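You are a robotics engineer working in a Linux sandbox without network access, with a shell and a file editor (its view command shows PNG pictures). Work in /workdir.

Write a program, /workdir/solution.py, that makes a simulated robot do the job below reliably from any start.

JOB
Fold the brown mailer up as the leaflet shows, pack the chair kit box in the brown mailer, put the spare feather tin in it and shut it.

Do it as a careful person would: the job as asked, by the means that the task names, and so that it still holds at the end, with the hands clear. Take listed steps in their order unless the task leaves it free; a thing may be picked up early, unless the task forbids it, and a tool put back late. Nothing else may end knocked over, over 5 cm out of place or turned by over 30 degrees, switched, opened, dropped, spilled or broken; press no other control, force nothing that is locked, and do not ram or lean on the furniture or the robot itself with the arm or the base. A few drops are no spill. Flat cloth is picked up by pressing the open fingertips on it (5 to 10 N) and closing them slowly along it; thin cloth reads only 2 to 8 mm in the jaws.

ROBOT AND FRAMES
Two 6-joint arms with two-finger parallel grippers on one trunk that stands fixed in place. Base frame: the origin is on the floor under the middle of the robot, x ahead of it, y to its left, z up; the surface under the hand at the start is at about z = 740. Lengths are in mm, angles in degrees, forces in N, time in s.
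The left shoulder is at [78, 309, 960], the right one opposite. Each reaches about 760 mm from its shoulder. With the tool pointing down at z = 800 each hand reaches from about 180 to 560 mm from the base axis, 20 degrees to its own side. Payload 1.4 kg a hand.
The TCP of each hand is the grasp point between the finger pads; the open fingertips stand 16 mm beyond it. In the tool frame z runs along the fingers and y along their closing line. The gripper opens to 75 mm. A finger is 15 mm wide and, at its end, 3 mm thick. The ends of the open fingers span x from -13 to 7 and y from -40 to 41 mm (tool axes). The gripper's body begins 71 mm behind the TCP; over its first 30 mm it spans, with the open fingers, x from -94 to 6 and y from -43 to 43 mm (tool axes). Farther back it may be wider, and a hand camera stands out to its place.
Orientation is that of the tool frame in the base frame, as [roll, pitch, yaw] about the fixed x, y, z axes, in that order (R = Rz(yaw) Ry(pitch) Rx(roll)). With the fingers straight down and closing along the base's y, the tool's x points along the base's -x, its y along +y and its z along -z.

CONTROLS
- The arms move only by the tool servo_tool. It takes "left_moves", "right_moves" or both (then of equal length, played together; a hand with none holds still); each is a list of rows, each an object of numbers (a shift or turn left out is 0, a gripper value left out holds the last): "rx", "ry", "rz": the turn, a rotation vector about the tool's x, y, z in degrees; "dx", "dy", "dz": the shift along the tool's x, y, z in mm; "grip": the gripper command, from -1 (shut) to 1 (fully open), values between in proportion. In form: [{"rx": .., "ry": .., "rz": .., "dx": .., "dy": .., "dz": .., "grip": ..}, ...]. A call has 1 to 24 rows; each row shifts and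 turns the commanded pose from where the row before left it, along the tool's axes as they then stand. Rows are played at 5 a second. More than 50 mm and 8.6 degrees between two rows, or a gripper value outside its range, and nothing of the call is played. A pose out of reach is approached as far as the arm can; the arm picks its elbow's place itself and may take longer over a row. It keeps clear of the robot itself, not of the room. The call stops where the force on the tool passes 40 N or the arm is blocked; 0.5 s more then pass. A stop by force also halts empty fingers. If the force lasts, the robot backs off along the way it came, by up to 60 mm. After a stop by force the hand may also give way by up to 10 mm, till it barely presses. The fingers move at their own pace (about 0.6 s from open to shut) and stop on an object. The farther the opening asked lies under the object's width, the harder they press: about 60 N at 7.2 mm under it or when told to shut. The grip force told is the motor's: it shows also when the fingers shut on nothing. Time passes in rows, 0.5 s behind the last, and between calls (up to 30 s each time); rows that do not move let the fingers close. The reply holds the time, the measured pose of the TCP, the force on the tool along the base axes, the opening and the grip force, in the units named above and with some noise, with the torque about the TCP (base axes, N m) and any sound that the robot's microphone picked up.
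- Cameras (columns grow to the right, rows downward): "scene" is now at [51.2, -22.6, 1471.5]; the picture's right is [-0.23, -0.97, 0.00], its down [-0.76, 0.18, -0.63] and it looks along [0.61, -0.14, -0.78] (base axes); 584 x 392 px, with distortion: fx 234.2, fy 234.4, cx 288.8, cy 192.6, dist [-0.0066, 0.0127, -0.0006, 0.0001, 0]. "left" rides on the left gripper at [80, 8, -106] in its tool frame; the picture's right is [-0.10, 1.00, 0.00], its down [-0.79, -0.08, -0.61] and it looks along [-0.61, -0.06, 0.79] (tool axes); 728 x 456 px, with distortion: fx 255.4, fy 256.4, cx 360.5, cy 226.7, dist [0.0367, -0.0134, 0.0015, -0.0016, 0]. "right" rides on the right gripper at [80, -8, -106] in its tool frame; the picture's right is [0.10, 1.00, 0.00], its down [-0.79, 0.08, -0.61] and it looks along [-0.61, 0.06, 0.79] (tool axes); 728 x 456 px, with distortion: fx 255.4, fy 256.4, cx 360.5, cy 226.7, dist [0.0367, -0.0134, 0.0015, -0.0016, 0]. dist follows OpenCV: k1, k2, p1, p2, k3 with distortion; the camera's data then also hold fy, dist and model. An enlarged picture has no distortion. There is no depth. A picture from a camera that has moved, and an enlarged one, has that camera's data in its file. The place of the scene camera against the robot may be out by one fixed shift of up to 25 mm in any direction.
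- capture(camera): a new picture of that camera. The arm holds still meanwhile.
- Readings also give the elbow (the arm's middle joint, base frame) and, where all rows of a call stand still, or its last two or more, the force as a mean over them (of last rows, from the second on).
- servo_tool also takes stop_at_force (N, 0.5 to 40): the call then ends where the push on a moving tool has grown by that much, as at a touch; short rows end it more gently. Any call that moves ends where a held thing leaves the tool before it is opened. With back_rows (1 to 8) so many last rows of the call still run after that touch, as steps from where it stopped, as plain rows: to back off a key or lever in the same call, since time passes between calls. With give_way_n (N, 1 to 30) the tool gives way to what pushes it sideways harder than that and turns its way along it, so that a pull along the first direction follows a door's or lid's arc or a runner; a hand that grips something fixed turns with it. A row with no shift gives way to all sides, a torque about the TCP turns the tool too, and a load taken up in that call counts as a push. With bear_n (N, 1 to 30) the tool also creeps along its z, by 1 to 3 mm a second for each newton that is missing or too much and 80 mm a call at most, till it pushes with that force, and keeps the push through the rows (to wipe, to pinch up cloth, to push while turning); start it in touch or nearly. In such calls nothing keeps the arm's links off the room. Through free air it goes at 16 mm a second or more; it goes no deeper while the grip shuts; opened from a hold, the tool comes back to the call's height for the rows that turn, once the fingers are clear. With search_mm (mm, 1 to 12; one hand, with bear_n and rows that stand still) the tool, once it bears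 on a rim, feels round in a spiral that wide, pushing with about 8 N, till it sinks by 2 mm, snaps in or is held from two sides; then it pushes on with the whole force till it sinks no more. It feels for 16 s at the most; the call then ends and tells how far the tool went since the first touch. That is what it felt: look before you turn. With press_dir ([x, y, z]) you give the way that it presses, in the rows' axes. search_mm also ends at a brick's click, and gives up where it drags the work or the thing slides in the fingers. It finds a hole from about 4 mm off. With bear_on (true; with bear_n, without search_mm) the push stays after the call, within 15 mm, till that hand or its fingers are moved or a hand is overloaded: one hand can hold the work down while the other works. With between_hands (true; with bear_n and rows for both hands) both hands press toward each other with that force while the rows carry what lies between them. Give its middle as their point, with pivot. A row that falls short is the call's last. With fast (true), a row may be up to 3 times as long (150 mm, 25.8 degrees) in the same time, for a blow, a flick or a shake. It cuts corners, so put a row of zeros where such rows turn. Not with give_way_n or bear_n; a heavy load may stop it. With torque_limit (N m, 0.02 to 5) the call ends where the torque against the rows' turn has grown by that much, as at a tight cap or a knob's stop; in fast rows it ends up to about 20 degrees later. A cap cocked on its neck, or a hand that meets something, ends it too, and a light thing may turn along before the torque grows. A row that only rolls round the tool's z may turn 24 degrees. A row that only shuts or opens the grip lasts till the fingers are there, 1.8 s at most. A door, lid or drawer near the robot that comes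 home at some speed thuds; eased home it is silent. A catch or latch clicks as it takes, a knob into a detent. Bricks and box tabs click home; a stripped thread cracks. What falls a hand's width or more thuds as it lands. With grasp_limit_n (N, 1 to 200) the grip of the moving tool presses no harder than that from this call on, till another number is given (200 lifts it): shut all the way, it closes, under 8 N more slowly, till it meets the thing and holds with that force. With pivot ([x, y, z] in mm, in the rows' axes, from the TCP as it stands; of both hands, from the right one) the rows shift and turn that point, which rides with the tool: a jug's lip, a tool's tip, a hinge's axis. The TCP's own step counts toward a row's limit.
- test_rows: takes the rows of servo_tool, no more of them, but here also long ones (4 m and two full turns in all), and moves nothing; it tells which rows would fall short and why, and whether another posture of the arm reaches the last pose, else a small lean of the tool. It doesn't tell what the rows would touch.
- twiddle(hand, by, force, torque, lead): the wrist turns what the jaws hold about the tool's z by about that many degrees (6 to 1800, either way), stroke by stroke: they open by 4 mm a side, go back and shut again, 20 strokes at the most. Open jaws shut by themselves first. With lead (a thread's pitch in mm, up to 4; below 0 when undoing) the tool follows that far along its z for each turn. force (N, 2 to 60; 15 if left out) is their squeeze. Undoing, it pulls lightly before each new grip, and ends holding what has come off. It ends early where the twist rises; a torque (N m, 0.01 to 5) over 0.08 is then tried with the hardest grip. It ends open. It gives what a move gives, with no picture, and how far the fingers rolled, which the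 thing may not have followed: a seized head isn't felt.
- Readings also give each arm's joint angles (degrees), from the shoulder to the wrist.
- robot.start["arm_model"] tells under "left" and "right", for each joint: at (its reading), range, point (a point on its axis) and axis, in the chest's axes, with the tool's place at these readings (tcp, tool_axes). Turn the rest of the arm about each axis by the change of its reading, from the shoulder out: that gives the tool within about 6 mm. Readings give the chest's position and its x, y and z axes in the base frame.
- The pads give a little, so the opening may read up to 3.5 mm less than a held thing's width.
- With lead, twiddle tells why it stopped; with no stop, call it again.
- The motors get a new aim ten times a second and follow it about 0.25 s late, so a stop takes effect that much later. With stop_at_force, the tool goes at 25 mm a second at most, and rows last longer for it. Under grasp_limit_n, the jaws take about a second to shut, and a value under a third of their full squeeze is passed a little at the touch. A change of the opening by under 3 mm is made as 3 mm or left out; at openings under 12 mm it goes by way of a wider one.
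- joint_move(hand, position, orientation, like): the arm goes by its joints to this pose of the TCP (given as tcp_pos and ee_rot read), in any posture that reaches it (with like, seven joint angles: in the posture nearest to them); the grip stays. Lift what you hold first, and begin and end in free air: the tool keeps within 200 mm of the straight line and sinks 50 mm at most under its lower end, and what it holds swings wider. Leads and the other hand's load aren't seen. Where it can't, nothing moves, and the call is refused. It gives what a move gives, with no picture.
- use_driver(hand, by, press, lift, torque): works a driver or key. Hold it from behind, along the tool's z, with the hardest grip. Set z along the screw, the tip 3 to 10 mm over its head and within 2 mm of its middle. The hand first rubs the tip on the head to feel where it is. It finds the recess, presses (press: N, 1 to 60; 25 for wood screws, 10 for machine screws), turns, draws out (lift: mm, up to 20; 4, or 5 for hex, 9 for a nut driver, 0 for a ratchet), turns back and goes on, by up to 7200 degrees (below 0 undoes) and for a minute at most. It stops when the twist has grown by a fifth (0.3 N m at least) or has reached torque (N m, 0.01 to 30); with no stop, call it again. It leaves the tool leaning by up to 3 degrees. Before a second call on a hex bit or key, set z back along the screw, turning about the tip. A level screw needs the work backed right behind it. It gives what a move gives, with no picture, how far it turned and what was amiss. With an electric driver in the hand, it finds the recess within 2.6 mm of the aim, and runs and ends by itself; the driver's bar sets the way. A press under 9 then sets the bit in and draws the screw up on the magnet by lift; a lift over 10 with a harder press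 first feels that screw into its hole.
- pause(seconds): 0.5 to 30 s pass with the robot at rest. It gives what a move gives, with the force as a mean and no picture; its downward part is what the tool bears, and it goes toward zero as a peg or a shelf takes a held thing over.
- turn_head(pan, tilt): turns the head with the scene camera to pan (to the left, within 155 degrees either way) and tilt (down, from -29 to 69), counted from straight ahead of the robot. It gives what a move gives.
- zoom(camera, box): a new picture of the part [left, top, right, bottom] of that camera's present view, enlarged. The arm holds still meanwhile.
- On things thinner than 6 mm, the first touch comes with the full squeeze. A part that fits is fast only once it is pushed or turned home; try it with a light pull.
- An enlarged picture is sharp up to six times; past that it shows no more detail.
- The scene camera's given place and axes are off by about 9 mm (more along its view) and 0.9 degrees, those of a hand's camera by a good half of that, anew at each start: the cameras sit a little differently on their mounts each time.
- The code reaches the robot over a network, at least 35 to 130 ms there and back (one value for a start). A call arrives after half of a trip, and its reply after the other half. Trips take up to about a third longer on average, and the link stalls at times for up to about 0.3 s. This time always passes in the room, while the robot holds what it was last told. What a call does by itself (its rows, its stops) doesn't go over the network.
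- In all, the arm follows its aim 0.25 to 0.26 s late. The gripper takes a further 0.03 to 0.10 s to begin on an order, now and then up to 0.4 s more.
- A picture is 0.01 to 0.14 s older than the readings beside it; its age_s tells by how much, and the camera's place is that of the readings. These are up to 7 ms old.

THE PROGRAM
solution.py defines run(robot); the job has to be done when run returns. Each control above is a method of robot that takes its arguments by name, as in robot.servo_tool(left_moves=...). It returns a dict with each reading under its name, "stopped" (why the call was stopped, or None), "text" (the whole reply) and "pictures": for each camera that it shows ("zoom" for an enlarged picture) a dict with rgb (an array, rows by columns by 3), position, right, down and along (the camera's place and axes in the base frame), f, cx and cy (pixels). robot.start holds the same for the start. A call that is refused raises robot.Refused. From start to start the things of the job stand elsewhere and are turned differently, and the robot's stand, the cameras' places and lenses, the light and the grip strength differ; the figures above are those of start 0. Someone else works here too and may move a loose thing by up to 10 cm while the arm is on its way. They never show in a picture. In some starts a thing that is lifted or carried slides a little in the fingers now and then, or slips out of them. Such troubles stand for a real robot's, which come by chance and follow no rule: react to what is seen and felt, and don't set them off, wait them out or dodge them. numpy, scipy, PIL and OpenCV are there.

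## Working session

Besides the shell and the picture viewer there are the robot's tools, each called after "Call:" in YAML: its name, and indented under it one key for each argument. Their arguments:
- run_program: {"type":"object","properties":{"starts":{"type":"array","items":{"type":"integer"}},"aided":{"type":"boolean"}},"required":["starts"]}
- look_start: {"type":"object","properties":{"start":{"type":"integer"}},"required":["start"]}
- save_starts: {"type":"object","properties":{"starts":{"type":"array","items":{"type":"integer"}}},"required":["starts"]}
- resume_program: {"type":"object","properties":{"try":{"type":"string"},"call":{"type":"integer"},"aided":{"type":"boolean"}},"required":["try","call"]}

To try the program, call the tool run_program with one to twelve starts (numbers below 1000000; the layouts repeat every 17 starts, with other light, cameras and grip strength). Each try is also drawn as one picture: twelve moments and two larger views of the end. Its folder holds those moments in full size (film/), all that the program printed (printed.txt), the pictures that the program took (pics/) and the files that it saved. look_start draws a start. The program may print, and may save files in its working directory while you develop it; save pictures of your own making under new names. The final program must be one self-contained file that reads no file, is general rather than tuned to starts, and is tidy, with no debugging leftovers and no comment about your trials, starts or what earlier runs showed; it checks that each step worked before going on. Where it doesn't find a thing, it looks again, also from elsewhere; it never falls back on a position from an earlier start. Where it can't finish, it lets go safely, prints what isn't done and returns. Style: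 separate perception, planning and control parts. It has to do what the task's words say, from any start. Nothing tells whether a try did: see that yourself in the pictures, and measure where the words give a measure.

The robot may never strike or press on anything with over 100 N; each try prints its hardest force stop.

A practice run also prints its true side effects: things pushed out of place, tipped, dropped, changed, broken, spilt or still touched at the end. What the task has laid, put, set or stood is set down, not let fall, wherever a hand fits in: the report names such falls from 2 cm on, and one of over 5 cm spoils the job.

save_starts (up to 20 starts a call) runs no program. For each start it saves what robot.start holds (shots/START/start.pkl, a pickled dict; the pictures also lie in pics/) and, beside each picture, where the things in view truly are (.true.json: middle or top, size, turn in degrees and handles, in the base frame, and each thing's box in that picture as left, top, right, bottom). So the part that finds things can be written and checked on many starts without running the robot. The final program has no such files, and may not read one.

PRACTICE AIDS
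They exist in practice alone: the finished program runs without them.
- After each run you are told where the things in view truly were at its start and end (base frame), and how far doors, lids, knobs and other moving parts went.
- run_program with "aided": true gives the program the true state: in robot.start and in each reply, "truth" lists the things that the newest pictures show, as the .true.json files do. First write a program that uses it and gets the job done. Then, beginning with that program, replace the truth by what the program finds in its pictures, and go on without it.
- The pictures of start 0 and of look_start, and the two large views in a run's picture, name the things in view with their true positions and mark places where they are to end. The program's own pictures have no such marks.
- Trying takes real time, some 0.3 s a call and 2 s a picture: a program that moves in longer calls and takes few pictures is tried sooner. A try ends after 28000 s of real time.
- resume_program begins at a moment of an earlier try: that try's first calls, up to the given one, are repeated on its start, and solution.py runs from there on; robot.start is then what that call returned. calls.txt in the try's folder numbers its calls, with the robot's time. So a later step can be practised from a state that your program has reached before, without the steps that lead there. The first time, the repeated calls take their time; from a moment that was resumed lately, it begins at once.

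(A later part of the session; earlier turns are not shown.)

```bash
cd /workdir; cat src/c_keys.py
```

```text
# ======================================================================================
# Planning: the strokes of the hands, in the frame of the thing they work on
# ======================================================================================

NO_FORCE = np.zeros(3)
# A key pose of the fingertips. Its point lies between them, or on one of them (finger +1 or -1). They are to push
# with force there; grip is the opening asked for, if not their width; card holds the hinge angles at that moment.
Key = namedtuple('Key', 'p R width force finger grip card', defaults=(0, NO_FORCE, 0, None, {}))


def eased(key):
    return key._replace(force=NO_FORCE)


def shifted(key, shift):
    return key._replace(p=key.p + shift, force=NO_FORCE)


def drawn_back(key, distance):
    return shifted(key, -distance * key.R[:, 2])


def tipped(key, R, pivot, shift):
    return key._replace(p=pivot + R @ (key.p - pivot) + shift, R=R @ key.R, force=NO_FORCE)


def opened(key, width):
    return key._replace(width=width, grip=None, force=NO_FORCE)


def placed(key, spot):
    """A key of the mailer's frame in the world."""
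    place = on_table(spot)
    return Key(*chain(place, key[:2]), key.width, place[1] @ key.force, key.finger, key.grip, key.card)


def asked_opening(key):
    return key.width if key.grip is None else key.grip


def spread(keys, step, degrees):
    """The keys with as many between them as it takes to keep each step, and each change of the opening, small."""
    out = keys[:1]
    for a, b in zip(keys, keys[1:]):
        n = max(steps_needed(a, b, step, degrees), int(abs(asked_opening(b) - asked_opening(a)) / 4))
        for t in np.arange(1, n + 1) / n:
            width, force, grip = (x + (y - x) * t for x, y in ((a.width, b.width), (a.force, b.force), (asked_opening(a), asked_opening(b))))
            out.append(Key(*between(a, b, t), width, force, b.finger, grip))
    return out


def push(angles, name, u, v, R, force=0):
    """The shut fingertips against the outer face of a panel, at the point (u, v) of the blank."""
    p, inward = on_panel(angles, name, u, v)
    tips = 2.5 * abs(R[:, 1] @ inward) + 5.5 * abs(R[:, 0] @ inward)
    return Key(p - inward * (CARD / 2 + tips), R, 0, force * inward, card=angles)


def touch_down(key):
    """From above into touch; only then the force is built up."""
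    return [shifted(key, 8 * Z), shifted(key, -4 * Z), key]


DRAG_KEYS = [Key(vec(u, 0, CARD), tool(azimuth, 0), 75, -8 * Z) for u in (0, 85, 165) for azimuth in (0, 45, -45)]


# ---------------------------------------------------------------- the front wall

# Ways to pinch the front wall: the hand, where along the wall, its sideways tilt and the side that its camera is on.
Stance = namedtuple('Stance', 'hand v tilt roll')
STANCES = [Stance(hand, v, tilt, roll) for hand in SIDE for v in (-60, -35, 35, 60) for tilt in (0, 10, -10, 20) for roll in (0, 180)]
CREASE, LEAN = -51.5, 34


def pinch(stance, u, lean, width, force, grip=None):
    """One finger stands on the base at u and the hand leans inward about it; the other is outside the front wall."""
    R = tool(-90 * SIDE[stance.hand], stance.tilt, stance.roll)
    lowest_corner = 5.5 * abs(sind(stance.tilt))
    return Key(vec(u, stance.v, CARD + lowest_corner), rot(Y, lean) @ R, width, -force * Z, np.sign(R[0, 1]), grip)


def crack_stand(stance):
    return pinch(stance, CREASE + 2, -2, 70, 22)


def crack_keys(stance, width, lean):
    """With the wall pinched from its crease to its edge, rolling the hand lifts it off the table."""
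    return [pinch(stance, CREASE - WALL + width + 1, a, width, 22, 0) for a in np.linspace(0, lean, int(lean / 8) + 1)[1:]]


def fold_keys(stance, angle):
    """The stand and the stroke that carry the front wall further from this angle, right over if it is high enough."""
    foot = min(42, 70 - WALL * cosd(angle))
    rise = np.degrees(np.arcsin(min(1, (WALL * sind(angle) + foot * sind(LEAN)) / WALL)))
    steps = [(0, angle + 3), (LEAN, LEAN + min(rise, 75))] + ([(LEAN, LEAN + 90), (LEAN, LEAN + 110)] if rise > 48 else [])
    stroke = []
    for lean, wall in steps:
        width = foot * cosd(lean) + WALL * cosd(wall - lean) + 1.5 if wall - lean <= 90 else foot * sind(wall) / sind(wall - lean)
        stroke.append(pinch(stance, CREASE + foot, lean, width, 20, max(0, width - 12))._replace(card={'front': wall}))
    return pinch(stance, CREASE + foot, 0, min(75, foot + WALL * cosd(angle) + 12), 20), stroke


# ---------------------------------------------------------------- holds on the mailer

class Clamp(namedtuple('Clamp', 'hand wall along tilt roll')):
    """A grip on the front wall, or on the finished side wall that is on the hand's own side."""

    @property
    def key(self):
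        s = SIDE[self.hand]
        if self.wall == 'front':
            return Key(vec(CREASE, s * self.along, 32), tool(-90 * s, self.tilt, self.roll), CARD, grip=0)
        return Key(vec(self.along, 100 * s, 32), tool(0, self.tilt), 9, grip=0)


def front_clamp(hand, along=62, tilt=26, roll=0):
    return Clamp(hand, 'front', along, tilt, roll)


def side_clamp(hand, tilt=20):
    return Clamp(hand, 'side', -6, tilt, 0)


FRONT_CLAMPS = [front_clamp(hand, v, tilt, roll) for tilt in (26, 5) for roll in (0, 180) for hand in SIDE for v in (62, -45)]


def pinned(key):
    """A clamp that also presses the mailer on the table."""
    return key._replace(p=key.p - 2 * Z, force=-6 * Z)


def clamp_entry(clamp, angles):
    """The open fingers over the wall, which may still lean outward, and astride it."""
    if clamp.wall == 'side':
        return drawn_back(opened(clamp.key, 40), 65), opened(clamp.key, 40)
    lean = WALL * cosd(min(angles.get('front', 0), 90))
    astride = shifted(opened(clamp.key, min(72, 30 + 1.3 * lean)), -0.45 * lean * X)
    return shifted(astride, 55 * Z), astride


# ---------------------------------------------------------------- the back wall

LIFT_CLAMP = front_clamp('left', 45, 20)
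LIFTED = tipped(LIFT_CLAMP.key, rot(X, -17) @ rot(Y, -12), vec(CREASE, 45, 0), vec(-3, 0, 70))
BASE_HOLD = Key(vec(-18, 20, CARD), tool(-90, 22), 0, -20 * Z)
FLAP_HOLD = Key(vec(0, 158, CARD), tool(-90, 24, -90), 0, -22 * Z)
# Wall angle, distance from the crease, v, length of finger beyond that point, azimuth, tilt, force.
ROD = [(14, 190, -87, 45, 64, 68, 1), (30, 190, -87, 45, 66, 74, 1.4), (50, 190, -87, 45, 68, 76, 1.4),
       (65, 190, -87, 45, 68, 74, 1.4), (80, 188, -87, 45, 70, 70, 1.4), (95, 185, -87, 45, 72, 64, 1.4),
       (108, 180, -85, 35, 80, 56, 1.5), (120, 165, -65, 5, 88, 50, 1.7), (132, 135, -58, 0, 88, 46, 2),
       (144, 110, -55, 0, 88, 42, 2.5), (156, 90, -55, 0, 88, 38, 3)]


def rod_key(angle, distance, v, beyond, azimuth, tilt, force):
    """The shut fingers lie like a rod behind the lid, which is the lever for the back wall."""
    R = tool(azimuth, tilt, 90)
    key = push({'back': angle}, 'back', -CREASE + distance, v, R, force)
    inward = vec(-sind(angle), 0, cosd(angle))
    return key._replace(p=key.p + beyond * (R[:, 2] - 0.25 * abs(R[:, 1] @ inward) * inward))


def rod_at(angle):
    return eased(rod_key(*[np.interp(angle, [row[0] for row in ROD], column) for column in zip(*ROD)]))


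def rod_entry():
    """Level along the table, under the lid's right edge."""
    key = eased(rod_key(*ROD[0]))
    key, ahead = key._replace(p=key.p * [1, 1, 0] + 16 * Z), rot(Z, ROD[0][4]) @ X
    return [shifted(key, 30 * Z - 125 * ahead), shifted(key, -70 * ahead), key]


def overbend_keys(rows=((150, 78, 4), (158, 68, 6), (166, 62, 8), (172, 60, 11))):
    """Card springs back by two fifths of its bend, so the wall is pressed almost flat."""
    return [push({'back': angle}, 'back', -CREASE + distance, -55, tool(88, 36, 90), force) for angle, distance, force in rows]


def upright_keys(angle):
    """Pushes a back wall that was knocked outward upright again."""
    return [push({'back': a}, 'back', 101.5, -88, tool(110, 40, 130), force) for a, force in ((angle - 18, 0), (angle, 2), (98, 2))]


# ---------------------------------------------------------------- the ears and the side walls

# Ear angle, height on the wall, azimuth, tilt, roll (as for the right side), force. The first angle counts from the ear's own.
EARS = {
    ('front ear', -1): [(-22, 28, 70, 41, 180), (10, 28, 66, 42, 178), (40, 26, 68, 41, 178), (70, 24, 74, 40, 180),
                        (100, 22, 82, 39, 185), (125, 20, 85, 38, 185), (152, 20, 87, 37, 185)],
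    ('back ear', -1): [(-22, 18, 120, 32, 114), (10, 18, 112, 36, 108), (40, 18, 94, 48, 93), (70, 18, 87, 56, 90),
                       (100, 18, 82, 62, 90), (125, 18, 67, 64, 92), (150, 18, 57, 66, 89)],
    ('front ear', 1): [(-22, 34, 16, 26, -80), (10, 34, 49, 34, -59), (40, 34, 72, 44, -51), (70, 34, 89, 55, -47),
                       (100, 34, 101, 61, -45), (125, 36, 108, 64, -45), (148, 38, 115, 65, -41)],
    ('back ear', 1): [(-22, 24, 110, 53, 104), (10, 24, 110, 53, 104), (40, 24, 98, 55, 102), (70, 24, 87, 59, 99),
                      (100, 24, 81, 62, 96), (125, 26, 73, 63, 99), (148, 28, 64, 63, 103)]}


def ear_keys(name, angles):
    s, end, keys = name[1], 1 if name[0] == 'back ear' else -1, []
    for (angle, height, azimuth, tilt, roll), force in zip(EARS[name], (0, 4.5, 4, 3, 2.5, 2, 2)):
        angle += 0 if keys else angles.get(name, 0)
        if not keys or angle > angles.get(name, 0):
            keys.append(push({**angles, name: angle}, name, end * (height - CREASE), s * 135, tool(-s * azimuth, tilt, -s * roll), force))
    return keys


def side_tool(s, lean, tilt):
    return rot(X, -s * lean) @ tool(0, tilt)


def flap_lift(clamp, s):
    """The holding hand tips the mailer so that the side flap leaves the table."""
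    if clamp.wall == 'front':
        return tipped(clamp.key, rot(X, 5 * s), vec(0, -230 * s, 0), 3 * Z)
    return tipped(clamp.key, rot(X, 4 * s), vec(0, -104 * s, 0), 8 * Z)


def flap_entry(s):
    return [Key(vec(-8, s * v, z), side_tool(s, 58, 12)) for v, z in ((262, 24), (256, 9), (221, 9))]


def roll_keys(s):
    """The inner finger carries the side flap up and over the ears; then the outer one backs the outer wall."""
    keys = []
    for outer, bend, along, lean, width, force, u, tilt in (
            (6, 4, 46, 58, 0, 1.5, -8, 12), (22, 8, 46, 62, 0, 1.5, -8, 10), (45, 10, 42, 66, 0, 1.5, -8, 10),
            (66, 10, 32, 66, 0, 1.5, -10, 15), (88, 12, 22, 64, 10, 3, -12, 22), (90, 40, 20, 54, 30, 4, -14, 28),
            (90, 70, 19, 44, 44, 4, -15, 30), (90, 100, 19, 34, 46, 4, -15, 30), (89, 122, 26, 22, None, 2, -15, 31),
            (89, 145, 34, 10, None, 0, -14, 32)):
        top = min(90, max(bend / 2, bend - 8))
        angles, R = {('outer', s): outer, ('top', s): top, ('inner', s): bend - top}, side_tool(s, lean, tilt)
        (p, inward), across, grip = on_panel(angles, ('inner', s), u, s * (175.2 + along), 0), -s * R[:, 1], None
        if width is None:
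            wall, normal = on_panel(angles, ('outer', s), u, s * 120, 0)
            width = (p - wall) @ normal / (across @ normal)
            grip = width + 2 - (bend - 95) / 6
        keys.append(Key(p - across * width / 2 - inward * 2.5 * max(0, across @ inward), R, width, force * inward, grip=grip))
    return keys


def lock_keys(s, roll=22):
    """Down beside the inner wall, press its tab over the base, and roll inward till the tab drops into its slot."""
    R = side_tool(s, 0, 36)
    reach = [Key(vec(-6, s * 90, 30), side_tool(s, 5, 34), 31), Key(vec(2, s * 88, 14), side_tool(s, 2, 36), 37)]
    press = [Key(vec(2, s * (105 - width / 2), 15), R, width) for width in (34, 9)]
    rolled = []
    for angle in np.linspace(2, roll, 6):
        width = 9.4 + 52 * sind(angle)
        key = Key(vec(3, s * (104.7 - width / 2), 15), R, width, grip=width - 8)
        rolled.append(tipped(key, rot(X, s * angle), vec(0, s * 104.8, 66.6), 0))
    return reach + press, rolled, Key(vec(-3, s * 98, 30), R, 40)


# ---------------------------------------------------------------- the lid and the goods

TRAY = {'front': 90, 'back': 90, **locked_side(1), **locked_side(-1)}
GRIP_FORCE = {'kit': 20, 'tin': 15}
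SLOTS = {'kit': vec(0, -26, CARD), 'tin': vec(0, 57, CARD)}


def tuck_key(angles):
    """The jaws on both faces of the tuck flap, coming over its free edge from the left."""
    p, R = panel_poses(angles)['tuck']
    z = -Y * sind(40) - R[:, 0] * cosd(40)
    x = np.cross(R[:, 2], z)
    x = x * np.sign(x[1])
    return Key(p + R @ [242.3, 50, CARD / 2], np.c_[x, np.cross(z, x), z], CARD, grip=0, card=angles)


def tuck_keys(rows=((-15, 20), (-30, 45), (-45, 75), (-55, 100), (-60, 120), (-62, 135))):
    return [tuck_key({**TRAY, 'lid': lid, 'tuck': tuck}) for lid, tuck in rows]


def wing_keys(s, angles):
    """The lid gives way while the wing is pushed round, so the stroke leads it."""
    name, keys = ('wing', s), []
    for angle, out, lead, force in ((-34, 45, 0, 0), (10, 43, 9, 3), (52, 42, 10, 3.3), (84, 43, 4, 3), (110, 43, -3, 3),
                                    (140, 42, -10, 3), (170, 42, -15, 3)):
        angle += 0 if keys else angles.get(name, 0)
        if not keys or angle > angles.get(name, 0) - 8:
            keys.append(push({**angles, 'lid': angles['lid'] + lead, name: angle}, name, 170.5, s * (92.3 + out), tool(-s * 50, 66), force))
    return keys


def shut_keys(angles):
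    """The open fingers fork over the crease between lid and tuck flap: one lowers the lid, the other steers the flap in."""
    def point(lid, tuck, along, clear=0):
        return on_panel({**TRAY, 'back': 89, 'lid': lid, 'tuck': tuck}, 'tuck' if along > 0 else 'lid', 216.3 + along, 0, -clear)[0]

    def fork(lid, tuck, middle, y, width, force):
        z = np.cross(Y, y) * cosd(34) - Y * sind(34)
        return Key(middle, np.c_[np.cross(y, z), y, z], width, -force * Z, card={'lid': lid, 'tuck': tuck})

    def one(lid, tuck, along, slope, width, force, clear=1.5):
        y = vec(cosd(slope), 0, sind(slope))
        return fork(lid, tuck, point(lid, tuck, along, clear) + y * np.sign(along) * width / 2, y, width, force)

    def both(lid, tuck, back, force):
        a, b = point(lid, tuck, -back), point(lid, tuck, 35)
        key = fork(lid, tuck, (a + b) / 2, (a - b) / norm(a - b), norm(a - b) - 1, force)
        return key._replace(p=key.p - 1.5 * key.R[:, 2])
    lid, tuck = angles['lid'], angles['tuck']
    return [one(lid, tuck, 35, -8, 52, 2, 5.5), one(lid + 8, 92, 35, -8, 50, 2), one(max(0, lid + 10), 104, 35, -8, 44, 2),
            both(max(15, lid + 12), 106, 20, 3), both(30, 108, 24, 3), both(45, 112, 26, 3.5), both(56, 115, 26, 3.5),
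            both(62, 115, 26, 3.5), both(67, 114, 26, 3.5), one(70, 110, -26, 26, 56, 5), one(76, 100, -26, 22, 75, 5),
            one(84, 100, -26, 15, 75, 7), one(92, 100, -26, 10, 75, 7), one(92, 100, -26, 10, 75, 14)]


def packing_way(slot):
    """Low beside the left wall, over it, and down."""
    return np.array([(-10, 205, 35), (-10, 185, 92), slot + 89 * Z, slot - 2 * Z])


def grasp_key(point, azimuth, tilt):
    """The jaws round a good whose underside's middle is at the point; the kit box lies along the azimuth."""
    return Key(point + 6 * Z, tool(azimuth, tilt), KIT_SIZE[1], grip=0)


# ---------------------------------------------------------------- the stages of the job

# What a stage needs room for: the keys of the working hand, those that the other hand holds the mailer with, and
# the mailer's shape; and the spot on the table that suits both arms best where nothing is in the way.
Stage = namedtuple('Stage', 'hand keys holds shape best clamp', defaults=(None, None))


def front_wall_stage(stance):
    stand, stroke = fold_keys(stance, 45)
    return Stage(stance.hand, [crack_stand(stance), crack_keys(stance, 62, LEAN)[-1], stand, *stroke[1:3],
                               shifted(opened(stroke[2], 75), 40 * Z)], [], {})


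def lay_out_stages():
    shape, stages = {'front': 90, 'back': 88}, {}
    rod = [rod_key(*row) for row in ROD]
    stages['back'] = Stage('right', rod_entry() + rod + overbend_keys() + [drawn_back(rod_at(72), 90)],
                           [LIFTED, BASE_HOLD, FLAP_HOLD], {'front': 75}, vec(342, -140, 0), LIFT_CLAMP)

    def held(name, clamp, keys, best, holds=()):
        stages[name] = Stage(OTHER[clamp.hand], keys, [*holds, pinned(clamp.key)], shape, best, clamp)
    for s, clamp in ((-1, front_clamp('left')), (1, side_clamp('right', 34))):
        for name in (('front ear', s), ('back ear', s)):
            stroke = ear_keys(name, {**shape, ('back ear', s): -29})
            held(name, clamp, [drawn_back(stroke[0], 30)] + stroke, vec(372, -135, 2))
        reach, rolled, off = lock_keys(s)
        held(('inner', s), clamp, flap_entry(s) + roll_keys(s) + reach + [rolled[-1], drawn_back(off, 70)]
             + (upright_keys(80) if s < 0 else []), vec(372, -135, 2), [flap_lift(clamp, s)])
        shape = {**shape, **locked_side(s)}
    held('tuck', side_clamp('right', 34), [drawn_back(tuck_key(TRAY), 60)] + tuck_keys(), vec(372, -135, 2))
    shape = {**shape, 'lid': -24, 'tuck': 70}
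    stages['pack'] = Stage('left', [grasp_key(slot + z * Z, -90, 15) for slot in SLOTS.values() for z in (0, 60)], [], shape, vec(360, -84, 17))
    for s, clamp in ((1, side_clamp('right')), (-1, front_clamp('left', 50))):
        stroke = wing_keys(s, shape)
        held(('wing', s), clamp, [shifted(stroke[0], s * 38 * Y)] + stroke, vec(352, -68, 17))
    shape = {**shape, ('wing', 1): 100, ('wing', -1): 100}
    stroke = shut_keys(shape)
    stages['lid'] = Stage('left', [shifted(stroke[0], 35 * Z)] + stroke, [], shape, vec(342, -54, 17))
    return stages


STAGES = lay_out_stages()
```

```bash
cd /workdir; cat src/c_plan.py; cat src/b_zeyes.py
```

```text
# ======================================================================================
# Planning: where the work fits, and the ways through free air
# ======================================================================================

AMPLE = 10
SIGHTINGS = 12
PARKED = {hand: solve(hand, (vec(215, 520 * s, 1000), tool(55 * s, 0))) for hand, s in SIDE.items()}


class Room:
    """The table and the things on and around it that the hands and the mailer must keep off."""

    def __init__(self, table, leaflet):
        self.table, self.leaflet, self.goods = table, leaflet, {}

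    def gap(self, points, goods=()):
        """Distance from the leaflet with its stand, the wall behind the table, the clutter to its right, and these goods."""
        x, y, z = np.moveaxis(apply(inverse(on_table(self.leaflet)), points), -1, 0)
        beyond = np.stack([z * sind(30) - x * cosd(30), x - 215, np.abs(y) - 212, z - 260], -1)
        gaps = [norm(np.maximum(beyond, 0)) + np.minimum(beyond.max(-1), 0), self.table[0] + TABLE_SIZE[0] - points[..., 0],
                np.maximum(points[..., 1] - self.table[1] + 70, z - 15)]
        return np.min(gaps + [self.good_gap(name, points) for name in goods], 0)

    def good_gap(self, name, points):
        half = SIZES[name] / 2
        return box_gap(apply(inverse(on_table(self.goods[name])), points) - Z * half[2], half)

    def inside(self, points):
        """How far points lie inside the table's edges."""
        return -box_gap(points[..., :2] - self.table - TABLE_SIZE / 2, TABLE_SIZE / 2)


def joint_aim(calibration, key, place=WORLD):
    """The joint readings at a key, and the aim beyond them at which the soft arm gives the key's force."""
    p, R = chain(place, key[:2])
    contact = TIP + Y * key.finger * (key.width / 2 + 1)
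    q = calibration.joints_for((p - R @ contact, R))
    return q, pressing(calibration.hand, q, contact, turn(place[1], key.force))


def least(checks, count, floor=-12):
    """The least of several margins for each of count cases; hopeless cases are not examined further."""
    margin = np.full(count, float(AMPLE))
    for check in checks[::3] + checks[1::3] + checks[2::3]:
        alive = np.flatnonzero(margin > floor)
        if len(alive):
            margin[alive] = np.minimum(margin[alive], check(alive))
    return margin


class Planner:
    """Judges places and ways by their margin: the least of the gaps (mm) and of the joints' reserves (degrees)."""

    def __init__(self, calibrations, room):
        self.calibrations, self.room = calibrations, room

    def key_margin(self, hand, key, shape, spots, goods=(), beside=None):
        """The margin of one key with the mailer at each spot, while the other hand is at the key beside."""
        place, calibration = on_table(spots), self.calibrations[hand]
        q, aim = joint_aim(calibration, key, place)
        points, radii = arm_shape(hand, calibration.posture(q), key.width)
        arm = points[:, -ARM_BALLS:]
        card = card_gap(stacked(panel_poses({**shape, **key.card})), apply(inverse(place), arm).reshape(-1, 3))
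        margins = [joint_margin(q), joint_margin(aim) + 2, trunk_gap(hand, aim, key.width) - 4,
                   (self.room.gap(points, goods) - radii).min(-1) - 12,
                   (np.minimum(card.reshape(len(spots), -1), arm[..., 2] - TABLE_Z) - radii[-ARM_BALLS:]).min(-1) + 2]
        if key.force[2] < -7 and key.p[2] < 10:
            margins.append(self.room.inside(chain(place, key[:2])[0]) - 6)
        if beside:
            other = self.calibrations[OTHER[hand]]
            others, sizes = arm_shape(OTHER[hand], other.posture(joint_aim(other, beside, place)[0]), beside.width)
            margins += [(norm(a[:, -ARM_BALLS:, None] - b[:, None, ::2]) - radii[-ARM_BALLS:, None] - sizes[::2]).min((1, 2)) - 15
                        for a, b in ((points, others), (others, points))]
        return np.min(margins, 0)

    def card_margin(self, shape, spots, goods=()):
        place = on_table(spots)
        return np.minimum(self.room.gap(apply(place, card_points(shape)), goods).min(-1) - 8, self.room.inside(place[0]) - 25)

    def margin(self, stage, spots, goods=()):
        spots = np.atleast_2d(spots)
        work = [(OTHER[stage.hand], key, None) for key in stage.holds]
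        work += [(stage.hand, key, stage.holds[-1] if stage.holds and i % 3 == 1 else None) for i, key in enumerate(stage.keys)]
        return least([lambda i: self.card_margin(stage.shape, spots[i], goods)]
                     + [lambda i, job=job: self.key_margin(*job[:2], stage.shape, spots[i], goods, job[2]) for job in work], len(spots))

    def best_spot(self, stage):
        def merit(spots):
            return self.margin(stage, spots) - apart(spots, stage.best) / 45
        best = stage.best
        if self.margin(stage, best)[0] < AMPLE - 2:
            for spots in (mesh(range(-70, 71, 14), range(-270, 141, 22), range(-21, 29, 7)), mesh(range(-9, 10, 3), range(-15, 16, 5), range(-4, 5, 2))):
                best = best + spots[merit(best + spots).argmax()]
        return best

    def will_do(self, stage, now, best, lenience):
        """Whether the mailer is nearly as well off where it is as at the best spot."""
        here, there = self.margin(stage, [now, best])
        return apart(now, stage.best) < apart(best, stage.best) + 28 + 6 * lenience and here > min(there, 8) - 3 - 2 * lenience

    def in_the_way(self, margin):
        """The goods that spoil a margin, which is given as a function of the goods that count."""
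        return [name for name in self.room.goods if margin([name])[0] < min(margin([])[0], 3)]

    def parking_places(self, name):
        """Free places for a good at the left end of the table, where no stage needs the room."""
        points = mesh(range(230, 480, 35), range(305, 480, 35), [TABLE_Z])
        others = [other for other in self.room.goods if other != name]
        return points[(self.room.inside(points) > 60) & (self.room.gap(points + 10 * Z, others) > 85)]

    def drag(self, shape, start, end):
        """The hand and the key that can best slide the flat blank between two spots."""
        return max(product(SIDE, DRAG_KEYS), key=lambda way: self.leg_margin(way[0], [way[1]], shape, start, end)[0])

    def front_wall_place(self, now):
        """A stance for the front wall, and where the flat blank has to be dragged for it."""
        for spots in (now[None], now + mesh(range(-140, 141, 14), range(-140, 141, 20), [0])):
            best = -np.inf, None, None, None
            for stance in STANCES if len(spots) == 1 else [s for s in STANCES if abs(s.v) > 50]:
                margin = self.margin(front_wall_stage(stance), spots)
                merit = margin - apart(spots, now) / 40 - abs(stance.tilt) / 8
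                if merit.max() > best[0]:
                    best = merit.max(), stance, spots[merit.argmax()], margin[merit.argmax()]
            if best[3] > 4:
                break
        return best[1:3]

    def leg_margin(self, hand, keys, shape, starts, ends, goods=()):
        """The margin of moving the mailer straight between spots with a hand at these keys."""
        starts, ends = np.broadcast_arrays(np.atleast_2d(starts), ends)
        allowance = np.maximum(6 - self.card_margin(shape, starts, goods), 0)
        checks = []
        for t in np.linspace(0, 1, 7):
            spots = starts + (ends - starts) * t
            checks.append(lambda i, spots=spots, t=t: self.card_margin(shape, spots[i], goods) + allowance[i] * (1 - t) + 2)
            checks += [lambda i, spots=spots, key=key: self.key_margin(hand, key, shape, spots[i], goods) for key in keys]
        return least(checks, len(starts), -4)

    def carries(self, clamps, shape, start, goal):
        """One or two legs (clamp, end spot) that take the mailer to the goal; the clamps come in order of preference."""
        def rate(starts, ends):
            margins = np.array([np.minimum(self.leg_margin(c.hand, [c.key, clamp_entry(c, shape)[0]], shape, starts, ends), 5)
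                                - i / 20 for i, c in enumerate(clamps)])
            return margins.max(0), margins.argmax(0)
        (margin,), (choice,) = rate(start, goal)
        if margin > 1:
            return [(clamps[choice], goal)]
        vias = (start + goal) / 2 + mesh(range(-60, 61, 30), range(-100, 101, 40), np.array([-0.5, -0.25, 0, 0.25, 0.5]) * (goal - start)[2])
        (first, a), (second, b) = rate(start, vias), rate(vias, goal)
        i = np.argmax(np.minimum(first, second) - (apart(vias, start) + apart(vias, goal)) / 200)
        if max(margin, min(first[i], second[i])) < -3:
            raise Trouble('no way was found to move the mailer')
        return [(clamps[a[i]], vias[i]), (clamps[b[i]], goal)] if min(first[i], second[i]) > margin else [(clamps[choice], goal)]

    def viewpoints(self, hand, mount, spot, random):
        """Widely differing joint angles from which a hand's camera sees the flat blank, in an order with short ways."""
        n = 6000
        R = rot(Z, random.uniform(-180, 180, n)) @ rot(Y, 180 - random.uniform(0, 68, n)) @ rot(Z, random.uniform(-180, 180, n))
        along = turn(R, mount[1][:, 2])
        target = apply(on_table(spot), random.uniform([-10, -90, 0], [120, 90, 0], (n, 3)))
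        p = target - along * random.uniform(230, 380, (n, 1)) - R @ mount[0]
        q = self.calibrations[hand].joints_for((p, R))
        q = q[(along[:, 2] < -0.6) & (joint_margin(q) > 10) & (q[:, 2] < 150) & (p[:, 0] > 240) & (p[:, 2] < 1000)]
        points, radii = arm_shape(hand, self.calibrations[hand].posture(q), 75)
        clear = (np.minimum(self.room.gap(points) - 60, points[..., 2] - TABLE_Z - 85) - radii).min(-1)
        q = q[(clear > 0) & (trunk_gap(hand, q, 75) > 20) & ((points[..., 1] * SIDE[hand] - radii).min(-1) > -420)]
        if len(q) < 2 * SIGHTINGS:
            raise Trouble(f'the {hand} hand cannot look at the blank')
        chosen = [PARKED[hand]]
        for _ in range(SIGHTINGS + 6):
            chosen.append(q[norm((q[:, None] - chosen) * [1.5, 1.5, 1.5, 1, 1, 0.6]).min(1).argmax()])
        for i in range(1, SIGHTINGS):
            chosen[i:SIGHTINGS + 1] = sorted(chosen[i:SIGHTINGS + 1], key=lambda q: np.abs(q - chosen[i - 1]).max())
        return chosen[1:]


class Space:
    """Free air as it is at one moment for one hand, between the room, the mailer and the other arm."""

    def __init__(self, planner, hand, spot, angles, other_arm, goods):
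        self.hand, self.calibration, self.room, self.goods = hand, planner.calibrations[hand], planner.room, goods
        self.doubt = 0 if self.calibration.fitted else 35
        self.to_mailer, self.card, rim = inverse(on_table(spot)), stacked(panel_poses(angles)), card_points(angles)
        self.extent = rim.min(0) - 70, rim.max(0) + 70
        points, radii = other_arm
        self.other_hand, self.other_balls = cKDTree(points[radii == 0]), (points[radii > 0], radii[radii > 0])

    def clearance(self, q, width):
        points, radii = arm_shape(self.hand, self.calibration.posture(q), width, True)
        local = apply(self.to_mailer, points)
        gaps = np.minimum(self.room.gap(points) - 10, local[..., 2])
        near = ((local > self.extent[0]) & (local < self.extent[1])).all(-1)
        gaps[near] = np.minimum(gaps[near], card_gap(self.card, local[near]))
        for name in self.goods:
            gaps = np.minimum(gaps, self.room.good_gap(name, points))
        some = (radii > 0) | (np.arange(len(radii)) % 4 == 0)
        other = np.minimum(self.other_hand.query(points[:, some], distance_upper_bound=110)[0],
                           (norm(points[:, some, None] - self.other_balls[0]) - self.other_balls[1]).min(-1))
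        return np.min([(gaps - radii).min(-1) - self.doubt, (other - radii[some]).min(-1) - 18, trunk_gap(self.hand, q, width) + 4], 0)

    def route(self, start, goal, width, random, need=16):
        """Joint angles to pass, in straight lines, from start to goal."""
        ends = np.array([start, goal])
        at_ends = self.clearance(ends, width)

        def free(a, b):
            samples = random.permutation(np.linspace(a, b, int(np.abs(a - b).max() / 2.5) + 3)[1:-1])
            for q in np.split(samples, [4, 14]):
                needs = np.minimum((at_ends - 2 + 0.3 * np.abs(q[:, None] - ends).max(-1)).min(-1), need)
                if len(q) and (self.clearance(q, width) < needs).any():
                    return False
            return True
        if free(start, goal):
            return [goal]
        p, R = forward(self.hand, ends)[:2]
        vias = [q for lift in (60 * Z, -70 * R[:, :, 2], 140 * Z) for q in solve(self.hand, (p + lift, R))]
        vias += [start + (goal - start) * random.random() + random.normal(size=6) * (5 + i / 14) for i in range(600)]
        reached = [], []
        for via in vias:
            via = np.clip(via, JOINT_RANGE[:, 0] + 3, JOINT_RANGE[:, 1] - 3)
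            if self.clearance(via[None], width)[0] < need:
                continue
            links = [free(end, via) for end in ends]
            if all(links):
                return [via, goal]
            for side in np.flatnonzero(links):
                reached[side].append(via)
                for partner in sorted(reached[1 - side], key=lambda q: norm(q - via))[:5]:
                    if free(via, partner):
                        return ([partner, via] if side else [via, partner]) + [goal]
        raise Trouble(f'no free way was found for the {self.hand} hand')

    def carry(self, name, ends):
        """The keys (in the world) that grasp a good and take it, low over the table, along the best of these ends.

        An end is a list of points for the good and its azimuth at them, or None where any will do.
        """
        spot, options = self.room.goods[name], []
        start = on_table(spot)[0]
        for tilt, azimuth, (points, final) in product((15, 0, 28), spot[2] + np.arange(0, 360, 180 if name == 'kit' else 30), ends):
            for spin in (0, 40, -40) if final is None else wrap(final - azimuth) + np.array([0, 360, -360]):
                if abs(spin) < 270:
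                    low = [grasp_key(start + 30 * Z + (points[0] - start - 30 * Z) * t, azimuth + spin * t, tilt) for t in np.linspace(0, 1, 8)]
                    keys = [grasp_key(start, azimuth, tilt)] + low + [grasp_key(point, azimuth + spin, tilt) for point in points[1:]]
                    options.append((keys, abs(spin) / 90 + norm(points[0] - start) / 150 + (tilt > 20) * 2))
        poses = [np.array([[key[i] for key in [shifted(keys[0], 70 * Z)] + keys] for keys, cost in options]) for i in (0, 1)]
        q = self.calibration.joints_for((poses[0] - poses[1] @ TIP, poses[1]))
        merit = np.minimum(joint_margin(q).min(-1), 16) - [cost for keys, cost in options]
        best = -np.inf, None
        for i in np.argsort(-merit)[:60]:
            if merit[i] > best[0]:
                gaps = np.r_[self.clearance(q[i, :2], 75), self.clearance(q[i, 2:], 56)] + 10 * (poses[0][i, :, 2] < TABLE_Z + 20)
                best = max(best, (min(merit[i], gaps.min() - options[i][1]), i))
        if best[0] < -4:
            raise Trouble(f'no way was found to carry the {name}')
        return options[best[1]][0]


class Eyes:
    """Takes the pictures and keeps what they tell about the room, the goods and the mailer.

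    The world frame is set by the blank as the scene camera first sees it; the hands are calibrated against it.
    """

    def __init__(self, robot, rig):
        self.robot, self.rig = robot, rig
        self.mounts = {hand: chain(inverse(rig.pose(hand)), camera_pose(robot.start['pictures'][hand])) for hand in SIDE}
        self.fix, self.wide, self.room = WORLD, None, None
        self.spot, self.angles = None, {}

    def scene_view(self, reply):
        picture, = reply['pictures'].values()
        return View(picture, chain(self.fix, camera_pose(picture))).balance(TABLE_MIDDLE)

    def overview(self):
        self.wide = self.scene_view(self.robot.capture(camera='scene'))
        return self.wide

    def close_up(self, points):
        pixels, size = self.wide.project(points.reshape(-1, 3)), vec(*self.wide.light.shape[::-1])
        half = size / 2 * np.clip((np.ptp(pixels, axis=0) / size).max() + 0.05, 0.3, 1)
        middle = np.clip((pixels.min(0) + pixels.max(0)) / 2, half, size - half)
        return self.scene_view(self.robot.zoom(camera='scene', box=np.r_[middle - half, middle + half].tolist()))

    def hand_view(self, hand):
        """A hand camera's picture, and the joint readings that go with it."""
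        picture = self.robot.capture(camera=hand)['pictures'][hand]
        q = solve(hand, chain(camera_pose(picture), inverse(self.mounts[hand])))
        return View(picture, self.rig.calibrations[hand].camera(q, self.mounts[hand])), q

    def survey(self, pan, tilt):
        """Finds the blank, corrects the scene camera's pose by it, and finds the rest of the room."""
        self.robot.turn_head(pan=pan, tilt=tilt)
        self.fix = WORLD
        spot, fit = spot_blank(self.overview())
        if fit < 0.3:
            raise Trouble('the blank was not found')
        view = self.close_up(apply(on_table(spot), card_points({})))
        seen = camera_from_blank(view, spot)[0]
        yaw = rvec(view.pose[1] @ seen[1].T)[2]
        gauge = (view.pose[0] - rot(Z, yaw) @ seen[0]) * [1, 1, 0], rot(Z, yaw)
        self.spot = vec(*chain(gauge, on_table(spot))[0][:2], spot[2] + yaw)
        self.fix = chain(chain(gauge, seen), inverse(view.pose))
        self.wide.pose = chain(self.fix, self.wide.pose)
        leaflet, fit = spot_leaflet(self.wide)
        if fit < 1.2:
            raise Trouble('the leaflet was not found')
        self.room = Room(spot_table(self.wide, self.spot, leaflet), leaflet)
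        if self.look_at_goods(SIZES):
            raise Trouble('the kit box or the tin was not found')

    def sighting(self, hand):
        """Where the flat blank shows a hand's camera to be."""
        view, q = self.hand_view(hand)
        found, fit = spot_blank(view.balance(TABLE_MIDDLE), self.spot)
        if fit < 0.2:
            raise Trouble('the blank is not in view')
        view.pose = chain(chain(on_table(self.spot), inverse(on_table(found))), view.pose)
        return Sighting(q, self.mounts[hand], *camera_from_blank(view, self.spot))

    def look(self, loose=None, guesses=({},), reach=12):
        """Follows the mailer and its loose hinges, beginning with each guess at what has changed."""
        arms = [self.rig.shape(hand) for hand in SIDE]
        for widely in (False, True):
            if widely:
                self.spot = track_mailer(Evidence(self.overview(), arms), self.spot, {**self.angles, **guesses[0]}, {}, (110, 20)).spot
            points = np.vstack([card_points({**self.angles, **guess}) for guess in guesses])
            picture = Evidence(self.close_up(apply(on_table(self.spot), points)), arms)
            best = max((track_mailer(picture, self.spot, {**self.angles, **guess}, loose or {}, (reach, 2 + reach / 6)) for guess in guesses),
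                       key=lambda track: track.score)
            if best.fit > 0.3:
                self.spot, self.angles = best.spot, best.angles
                return
        raise Trouble('the mailer does not look as expected')

    def look_at_goods(self, names):
        """Finds these goods on the table; gives the names of those that are not to be seen."""
        room, missing = self.room, []
        area = room.table + [0, 400], room.table + TABLE_SIZE
        view = self.close_up(mesh(*zip(*area), [TABLE_Z]))

        def behind_leaflet(points):
            x, y, _ = np.moveaxis(apply(inverse(on_table(room.leaflet)), points), -1, 0)
            return (x > 0) & (y > -220 - 0.3 * x)
        for name in names:
            spot, fit = spot_good(view, name, area, ignore=behind_leaflet)
            if fit > 0.35:
                room.goods[name] = spot
            else:
                missing.append(name)
        return missing

    def good_near(self, view, name, point, reach):
        """The spot of a good whose underside should be at that point, or None."""
        spot, fit = spot_good(view, name, (point[:2] - reach, point[:2] + reach), point[2] - TABLE_Z)
        return spot if fit > 0.35 else None
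```

```bash
cd /workdir; cat src/z_dev.py; grep -n "^def \|^class \|^[A-Z_]* = " src/a_model.py src/b_see.py | cut -c1-150; sed -n '/^def joint_aim/,/^def /p' src/*.py; sed -n '/^class Calibration/,/^def /p' src/a_model.py
```

```text
# ---------------------------------------------------------------- DEV TAIL
import pickle, time, glob, os, traceback
np.set_printoptions(precision=1, suppress=True, linewidth=190)
DEV = dict(n=0, truth=None, G=None, states={}, log=[], t0=time.time())
def pname(n):
    w=n.replace('brown mailer','').split();s={'left':1,'right':-1}.get(w[0]);r=' '.join(w[1:] if s else w)
    r={'front wall':'front','back wall':'back','tuck flap':'tuck','outer wall':'outer','wall top':'top','inner wall':'inner','lid wing':'wing'}.get(r,r)
    return (r,s) if s else r
def short(n): return n[:2] if isinstance(n,str) else 'rl'[n[1]>0]+''.join(w[0] for w in n[0].split())
def tidy(s): return re.sub(r'\[ ','[',re.sub(r'\.(?=[ \]])','',re.sub(' +',' ',s)))
LOG=open('dev.txt','w')
def say(*a):
    LOG.write(tidy(' '.join(map(str,a)))+'\n');LOG.flush()
class Spy:
    def __init__(s,robot): s.r=robot;s.start=robot.start;s.Refused=robot.Refused
    def __getattr__(s,name):
        def call(**k):
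            DEV['n']+=1;r=getattr(s.r,name)(**k)
            if r.get('truth'): DEV['truth']=r['truth']
            if 'time_s' in r: DEV['time']=r['time_s']
            if name=='servo_tool':
                for l in r['text'].split('\n'):
                    if re.search('stopped|heard|out of reach|refused',l): say('   >>',DEV['n'],l[:170])
            return r
        return call
def truth_spot(name='brown mailer'):
    t=[t for t in DEV['truth'] or [] if t['name']==name]
    if not t: return None
    s=vec(*t[0]['centre'][:2],t[0]['yaw']+90*(name=='brown mailer'))
    if DEV['G'] is None: return s
    return vec(*chain(DEV['G'],on_table(s))[0][:2],wrap(s[2]+rvec(DEV['G'][1])[2]))
def truth_angles(): return {pname(t['name']):t['now'] for t in DEV['truth'] or [] if 'now' in t}
def report(eyes):
    T=truth_angles();s=truth_spot();o=[]
    for n in PANELS:
        b=eyes.angles.get(n,0)
        if abs(b)>2 or abs(T.get(n,0))>2: o.append('%s%.0f'%(short(n),b)+('(%.0f)'%T[n] if n in T and abs(T[n]-b)>2.5 else '?'*(bool(T) and n not in T)))
    return '%s%s %s'%(eyes.spot.round(),'' if s is None else ' e%s'%(eyes.spot-s),' '.join(o))
_track=track_mailer
def track_mailer(*a):
    t=_track(*a);DEV['fits'].append('%.2f'%t.fit);return t
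DEV['fits']=[]
_look=Eyes.look
def look(s,*a,**k):
    DEV['fits']=[]
    try: _look(s,*a,**k)
    finally: say('  look',DEV['n'],'/'.join(DEV['fits']),report(s))
Eyes.look=look
_survey=Eyes.survey
def survey(s,*a):
    try: _survey(s,*a)
    except Trouble as e: say('survey',a,e);raise
    t=truth_spot()
    if t is not None: DEV['G']=chain(on_table(s.spot),inverse(on_table(t)))
    say('survey',s.spot,'leaflet',s.room.leaflet,'table',s.room.table,s.room.goods)
Eyes.survey=survey
_good=spot_good
def spot_good(view,name,*a,**k):
    s,f=_good(view,name,*a,**k);t=truth_spot({'kit':'chair kit box','tin':'spare feather tin'}[name])
    say('   good',DEV['n'],name,s.round(),'%.2f'%f,'' if t is None else 'e%s'%vec(*(s-t)[:2],wrap(s[2]-t[2],180)*(name=='kit')));return s,f
_fit=fit_calibration
def fit_calibration(h,S):
    c,m=_fit(h,S);say('  cal',h,len(S),'misfit',m,'offsets',c.values[0],'base',c.values[4]);return c,m
_sight=Eyes.sighting
def sighting(s,h):
    try: return _sight(s,h)
    except Trouble as e: say('   sighting',DEV['n'],e);raise
Eyes.sighting=sighting
_play=Rig.play
def play(s,hand,aims,**k):
    try: _play(s,hand,aims,**k)
    finally:
        if DEV.get('eyes') is not None and DEV['eyes'].spot is not None:
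            P=inverse(on_table(DEV['eyes'].spot));c=s.calibrations[hand];a=chain(P,c.posture(solve(hand,s.pose(hand)))[:2]);b=chain(P,c.posture(solve(hand,s.aims[hand][:2]))[:2])
            fr=[f for f in traceback.extract_stack() if f.name not in('play','move','grip','move_hold','travel','go','go_to')][-1]
            say('     .',DEV['n'],fr.name,hand[0],len(aims),'tip',(a[0]+a[1]@TIP).round(),'lead',(b[0]+b[1]@TIP-a[0]-a[1]@TIP).round(),'%.1f'%norm(rvec(a[1].T@b[1])),'F',(P[1]@s.reading[hand+'_force']).round(),'w',s.width(hand))
Rig.play=play
for _n in ('take','carry','set_aside','recover'):
    def _wrap(f,n):
        def g(s,*a): say('  ',n,DEV['n'],*[tuple(x) if isinstance(x,tuple) else x for x in a]);return f(s,*a)
        return g
    setattr(Hands,_n,_wrap(getattr(Hands,_n),_n))
def plain(job,index):
    e,h=job.eyes,job.hands
    return dict(index=index,cal={k:c.values if c.fitted else None for k,c in job.rig.calibrations.items()},aims={k:tuple(a) for k,a in job.rig.aims.items()},
      reading={k:v for k,v in job.rig.reading.items() if k not in('pictures','truth')},mounts=e.mounts,fix=e.fix,wide=(e.wide.picture,e.wide.pose),spot=e.spot,angles=dict(e.angles),
      room=(e.room.table,e.room.leaflet,dict(e.room.goods)),hold=h.hold and (tuple(h.hold.clamp),)+tuple(h.hold[1:]),packed=dict(job.packed),G=DEV['G'])
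def restore(robot,S):
    job=Job.__new__(Job);real=robot.start;robot.start=dict(S['reading'],pictures={h:S['wide'][0] for h in SIDE});job.__init__(robot);e=job.eyes
    for k,v in S['cal'].items():
        if v is not None: job.rig.calibrations[k]=Calibration(k,v)
    job.rig.aims={k:Aim(*a) for k,a in S['aims'].items()};e.mounts,e.fix,e.spot,e.angles=S['mounts'],S['fix'],S['spot'],S['angles']
    e.wide=View(*S['wide']).balance(TABLE_MIDDLE);e.room=Room(*S['room'][:2]);e.room.goods=S['room'][2];job.hands=Hands(job.rig,e)
    job.hands.hold=S['hold'] and Hold(Clamp(*S['hold'][0]),*S['hold'][1:]);job.packed=S['packed'];DEV['G']=S['G'];return job
def run(robot):
    robot=Spy(robot);index=0
    if CFG.get('resume'):
        name,call=CFG['resume'];S=pickle.load(open(glob.glob('/workdir/runs/%s*/states.pkl'%name)[0],'rb'))[call];DEV['n']=call;job=restore(robot,S);index=S['index']
    else:
        job=Job(robot);job.survey()
    DEV['eyes']=job.eyes;steps=job.steps();fails=0
    def wrap_step(i,st):
        def action():
            nonlocal fails
            DEV['states'][DEV['n']]=plain(job,i);pickle.dump(DEV['states'],open('states.pkl','wb'))
            say('STEP',i,st.title,'call',DEV['n'],'t=%s'%DEV.get('time'),'real %.0f'%(time.time()-DEV['t0']));print(i,end=' ')
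            try: st.action()
            except Trouble as e:
                say('TROUBLE',DEV['n'],e,[f.name for f in traceback.extract_tb(e.__traceback__)][2:]);fails+=1
                if fails>CFG.get('fails',99): raise SystemExit('trouble %s'%e)
                raise
        return st._replace(action=action)
    try:
        if CFG.get('test'): return CFG['test'](job)
        for i in range(index,min(len(steps),CFG.get('until',99))):
            if not job.attempt(wrap_step(i,steps[i])): print('FAILED',steps[i].title);break
        else:
            DEV['states'][DEV['n']]=plain(job,i+1);pickle.dump(DEV['states'],open('states.pkl','wb'));print('DONE')
    except (Trouble,SystemExit) as e: print('GAVE UP',e);say(traceback.format_exc()[-600:])
    say('END',DEV['n'],DEV.get('time'),'real %.0f'%(time.time()-DEV['t0']));print(tidy(report(job.eyes)))
src/a_model.py:25:WORLD = np.zeros(3), np.eye(3)
src/a_model.py:26:TABLE_Z = 740.0
src/a_model.py:27:SIDE = {'left': 1, 'right': -1}
src/a_model.py:28:OTHER = {'left': 'right', 'right': 'left'}
src/a_model.py:31:class Trouble(Exception):
src/a_model.py:35:def vec(*a):
src/a_model.py:39:def sind(a):
src/a_model.py:43:def cosd(a):
src/a_model.py:47:def norm(v):
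src/a_model.py:51:def wrap(a, period=360):
src/a_model.py:55:def rot(axis, deg):
src/a_model.py:62:def from_rvec(v):
src/a_model.py:66:def rvec(R):
src/a_model.py:70:def turn(R, v):
src/a_model.py:74:def tr(R):
src/a_model.py:78:def chain(a, b):
src/a_model.py:82:def inverse(a):
src/a_model.py:86:def apply(pose, points):
src/a_model.py:90:def on_table(spot):
src/a_model.py:96:def apart(a, b):
src/a_model.py:101:def mesh(*axes):
src/a_model.py:105:def between(a, b, t):
src/a_model.py:109:def steps_needed(a, b, step, degrees):
src/a_model.py:113:def box_gap(points, half):
src/a_model.py:119:def tool(azimuth, tilt, roll=0):
src/a_model.py:126:TIP = vec(0.5, 0, 16)
src/a_model.py:127:JOINT_RANGE = np.array([[-148, 173], [-88, 118], [26, 168], [-88, 88], [2, 178], [-118, 118]], float)
src/a_model.py:128:JOINT_STIFFNESS = vec(85, 70, 75, 18, 19, 20)
src/a_model.py:129:FLANGE = vec(44, 0, 166.3)
src/a_model.py:130:TOOL_AXES = np.array([[0, 0, 1], [0, 1, 0], [-1, 0, 0]], float)
src/a_model.py:135:def shoulder(hand):
src/a_model.py:139:def forward(hand, q):
src/a_model.py:156:def solve(hand, pose):
src/a_model.py:175:def joint_margin(q):
src/a_model.py:179:def levers(posture, point):
src/a_model.py:184:def gravity_torque(posture):
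src/a_model.py:193:def pressing(hand, q, contact, force):
src/a_model.py:199:class Calibration:
src/a_model.py:231:def skin(corners, step):
src/a_model.py:243:FINGER_SECTIONS = [(16, -5, 2.5), (-11, -26, 7), (-32, -46, 15), (-43, -66, 19), (-49, -93, 22), (-65, -93, 25)]
src/a_model.py:244:FINGER_CORNERS = np.array([[(x, y, z) for x in (back, 6) for y in (0, thick)] for z, back, thick in FINGER_SECTIONS], float)
src/a_model.py:245:BODY_CORNERS = np.array([(x, y, z) for x in (-94, 6) for y in (-43, 43) for z in (-65, -101)], float)
src/a_model.py:246:SKINS = {True: (np.vstack([skin(FINGER_CORNERS[i:i + 2].reshape(-1, 3), step) for i, step in enumerate((6, 8, 12, 14, 14))]),
src/a_model.py:249:LINK_RADII = np.r_[[9] * 5, 21, [35] * 3, [39] * 3, [36] * 3, [38] * 8]
src/a_model.py:250:ARM_BALLS = 17
src/a_model.py:253:def link_balls(hand, posture):
src/a_model.py:264:def arm_shape(hand, posture, width, fine=False):
src/a_model.py:272:def trunk_gap(hand, q, width):
src/a_model.py:284:CARD = 3.0
src/a_model.py:285:WALL = 65.0
src/a_model.py:289:def mirrored(half):
src/a_model.py:293:def cut_panels():
src/a_model.py:317:def outline_distances(outline):
src/a_model.py:324:PANELS = cut_panels()
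src/a_model.py:325:PANEL_DISTANCE = np.array([outline_distances(panel.outline) for panel in PANELS.values()])
src/a_model.py:326:HALF_OUTLINE = [(-105.7, 0), (-107.1, 5.4), (-111, 9.4), (-116.4, 10.9), (-116.4, 100), (-114.5, 100), (-113, 121.7),
src/a_model.py:331:BLANK_OUTLINE = np.array(mirrored(HALF_OUTLINE)[:-1])
src/a_model.py:335:def locked_side(s):
src/a_model.py:340:def is_locked(angles, s):
src/a_model.py:344:def springy(angles, reach):
src/a_model.py:353:def panel_poses(angles):
src/a_model.py:363:def on_panel(angles, name, u, v, depth=1.5):
src/a_model.py:369:def stacked(poses):
src/a_model.py:373:def beside_outline(local):
src/a_model.py:380:def card_gap(stack, points):
src/a_model.py:386:def edge_samples(outline, step, shortest=0):
src/a_model.py:402:CARD_RIMS = {name: np.vstack([edge_samples(panel.outline, 30, 30)[0].reshape(-1, 3), np.pad(panel.outline, ((0, 0), (0, 1)))])
src/a_model.py:406:def card_points(angles):
src/b_see.py:6:def camera_pose(picture):
src/b_see.py:11:class View:
src/b_see.py:53:def sample(layer, pixels):
src/b_see.py:61:def grid(xs, ys, z):
src/b_see.py:65:TABLE_MIDDLE = grid(np.arange(290, 620, 12), np.arange(-500, 400, 12), TABLE_Z)
src/b_see.py:68:def best_match(plan, xs, ys, pattern, yaws):
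src/b_see.py:86:def blank_pattern():
src/b_see.py:93:BLANK_PATTERN = blank_pattern()
src/b_see.py:94:BLANK_EDGE = edge_samples(BLANK_OUTLINE, 5, 9)
src/b_see.py:97:def spot_blank(view, near=None):
src/b_see.py:108:def card_edges(view, pixels, across, reach):
src/b_see.py:123:def nudged(pose, change):
src/b_see.py:127:def camera_from_blank(view, spot):
src/b_see.py:154:def fit_calibration(hand, sightings):
src/b_see.py:172:TABLE_SIZE = vec(540, 1100)
src/b_see.py:173:LEAFLET_UP = vec(sind(30), 0, cosd(30))
src/b_see.py:176:def leaflet_pattern():
src/b_see.py:188:def spot_leaflet(view):
src/b_see.py:199:def spot_table(view, blank, leaflet):
src/b_see.py:212:SIZES = {'kit': KIT_SIZE, 'tin': TIN_SIZE}
src/b_see.py:213:LABELS = {'kit': edge_samples(mirrored([(-49, 19.5), (49, 19.5)]), 11),
src/b_see.py:217:def spot_good(view, name, area, floor=0.0, ignore=None):
src/b_see.py:240:def card_samples():
src/b_see.py:253:CARD_SAMPLES = card_samples()
src/b_see.py:254:DIRECTIONS = 12
src/b_see.py:257:class Evidence:
src/b_see.py:328:def track_mailer(picture, spot, angles, loose, slack):
def joint_aim(calibration, key, place=WORLD):
    """The joint readings at a key, and the aim beyond them at which the soft arm gives the key's force."""
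    p, R = chain(place, key[:2])
    contact = TIP + Y * key.finger * (key.width / 2 + 1)
    q = calibration.joints_for((p - R @ contact, R))
    return q, pressing(calibration.hand, q, contact, turn(place[1], key.force))


def least(checks, count, floor=-12):
class Calibration:
    """Where a hand and its camera truly are at given joint readings."""
    # Joint offsets, sag per N m, play, the camera's mount (shift, turn) and the arm's base (shift, turn).
    USUAL = np.array([[0] * 6, [0, .06, .06, .4, .3, .05], [0] * 6, [0] * 6, [0] * 6], float)
    SPREAD = np.array([[1, 1, 1, 2.5, 2.5, 2.5], [.01, .05, .05, .3, .3, .3], [.01, .15, .15, .3, .3, .3],
                       [4, 4, 4, .5, .5, .5], [25, 25, 25, 1.2, 1.2, 1.2]], float)
    MIDDLE = vec(350, -100, TABLE_Z)

    def __init__(self, hand, values=USUAL):
        self.hand, self.values, self.fitted = hand, values, values is not self.USUAL
        R = from_rvec(values[4, 3:])
        self.base = self.MIDDLE - R @ self.MIDDLE + values[4, :3], R

    def posture(self, q):
        g = gravity_torque(forward(self.hand, q))
        raw = forward(self.hand, q + self.values[0] + self.values[1] * g + self.values[2] * np.tanh(g / .05))
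        return Posture(*chain(self.base, raw[:2]), apply(self.base, raw.joints), raw.axes @ self.base[1].T)

    def joints_for(self, pose):
        """The joint readings at which the tool truly is at this pose."""
        goal = solve(self.hand, chain(inverse(self.base), pose))
        q = goal - self.values[0]
        for _ in range(2):
            g = gravity_torque(forward(self.hand, q))
            q = goal - self.values[0] - self.values[1] * g - self.values[2] * np.tanh(g / .05)
        return q

    def camera(self, q, mount):
        """The hand camera's pose, given its nominal pose in the tool frame."""
        return chain(self.posture(q)[:2], (mount[0] + self.values[3, :3], from_rvec(self.values[3, 3:]) @ mount[1]))


def skin(corners, step):
```

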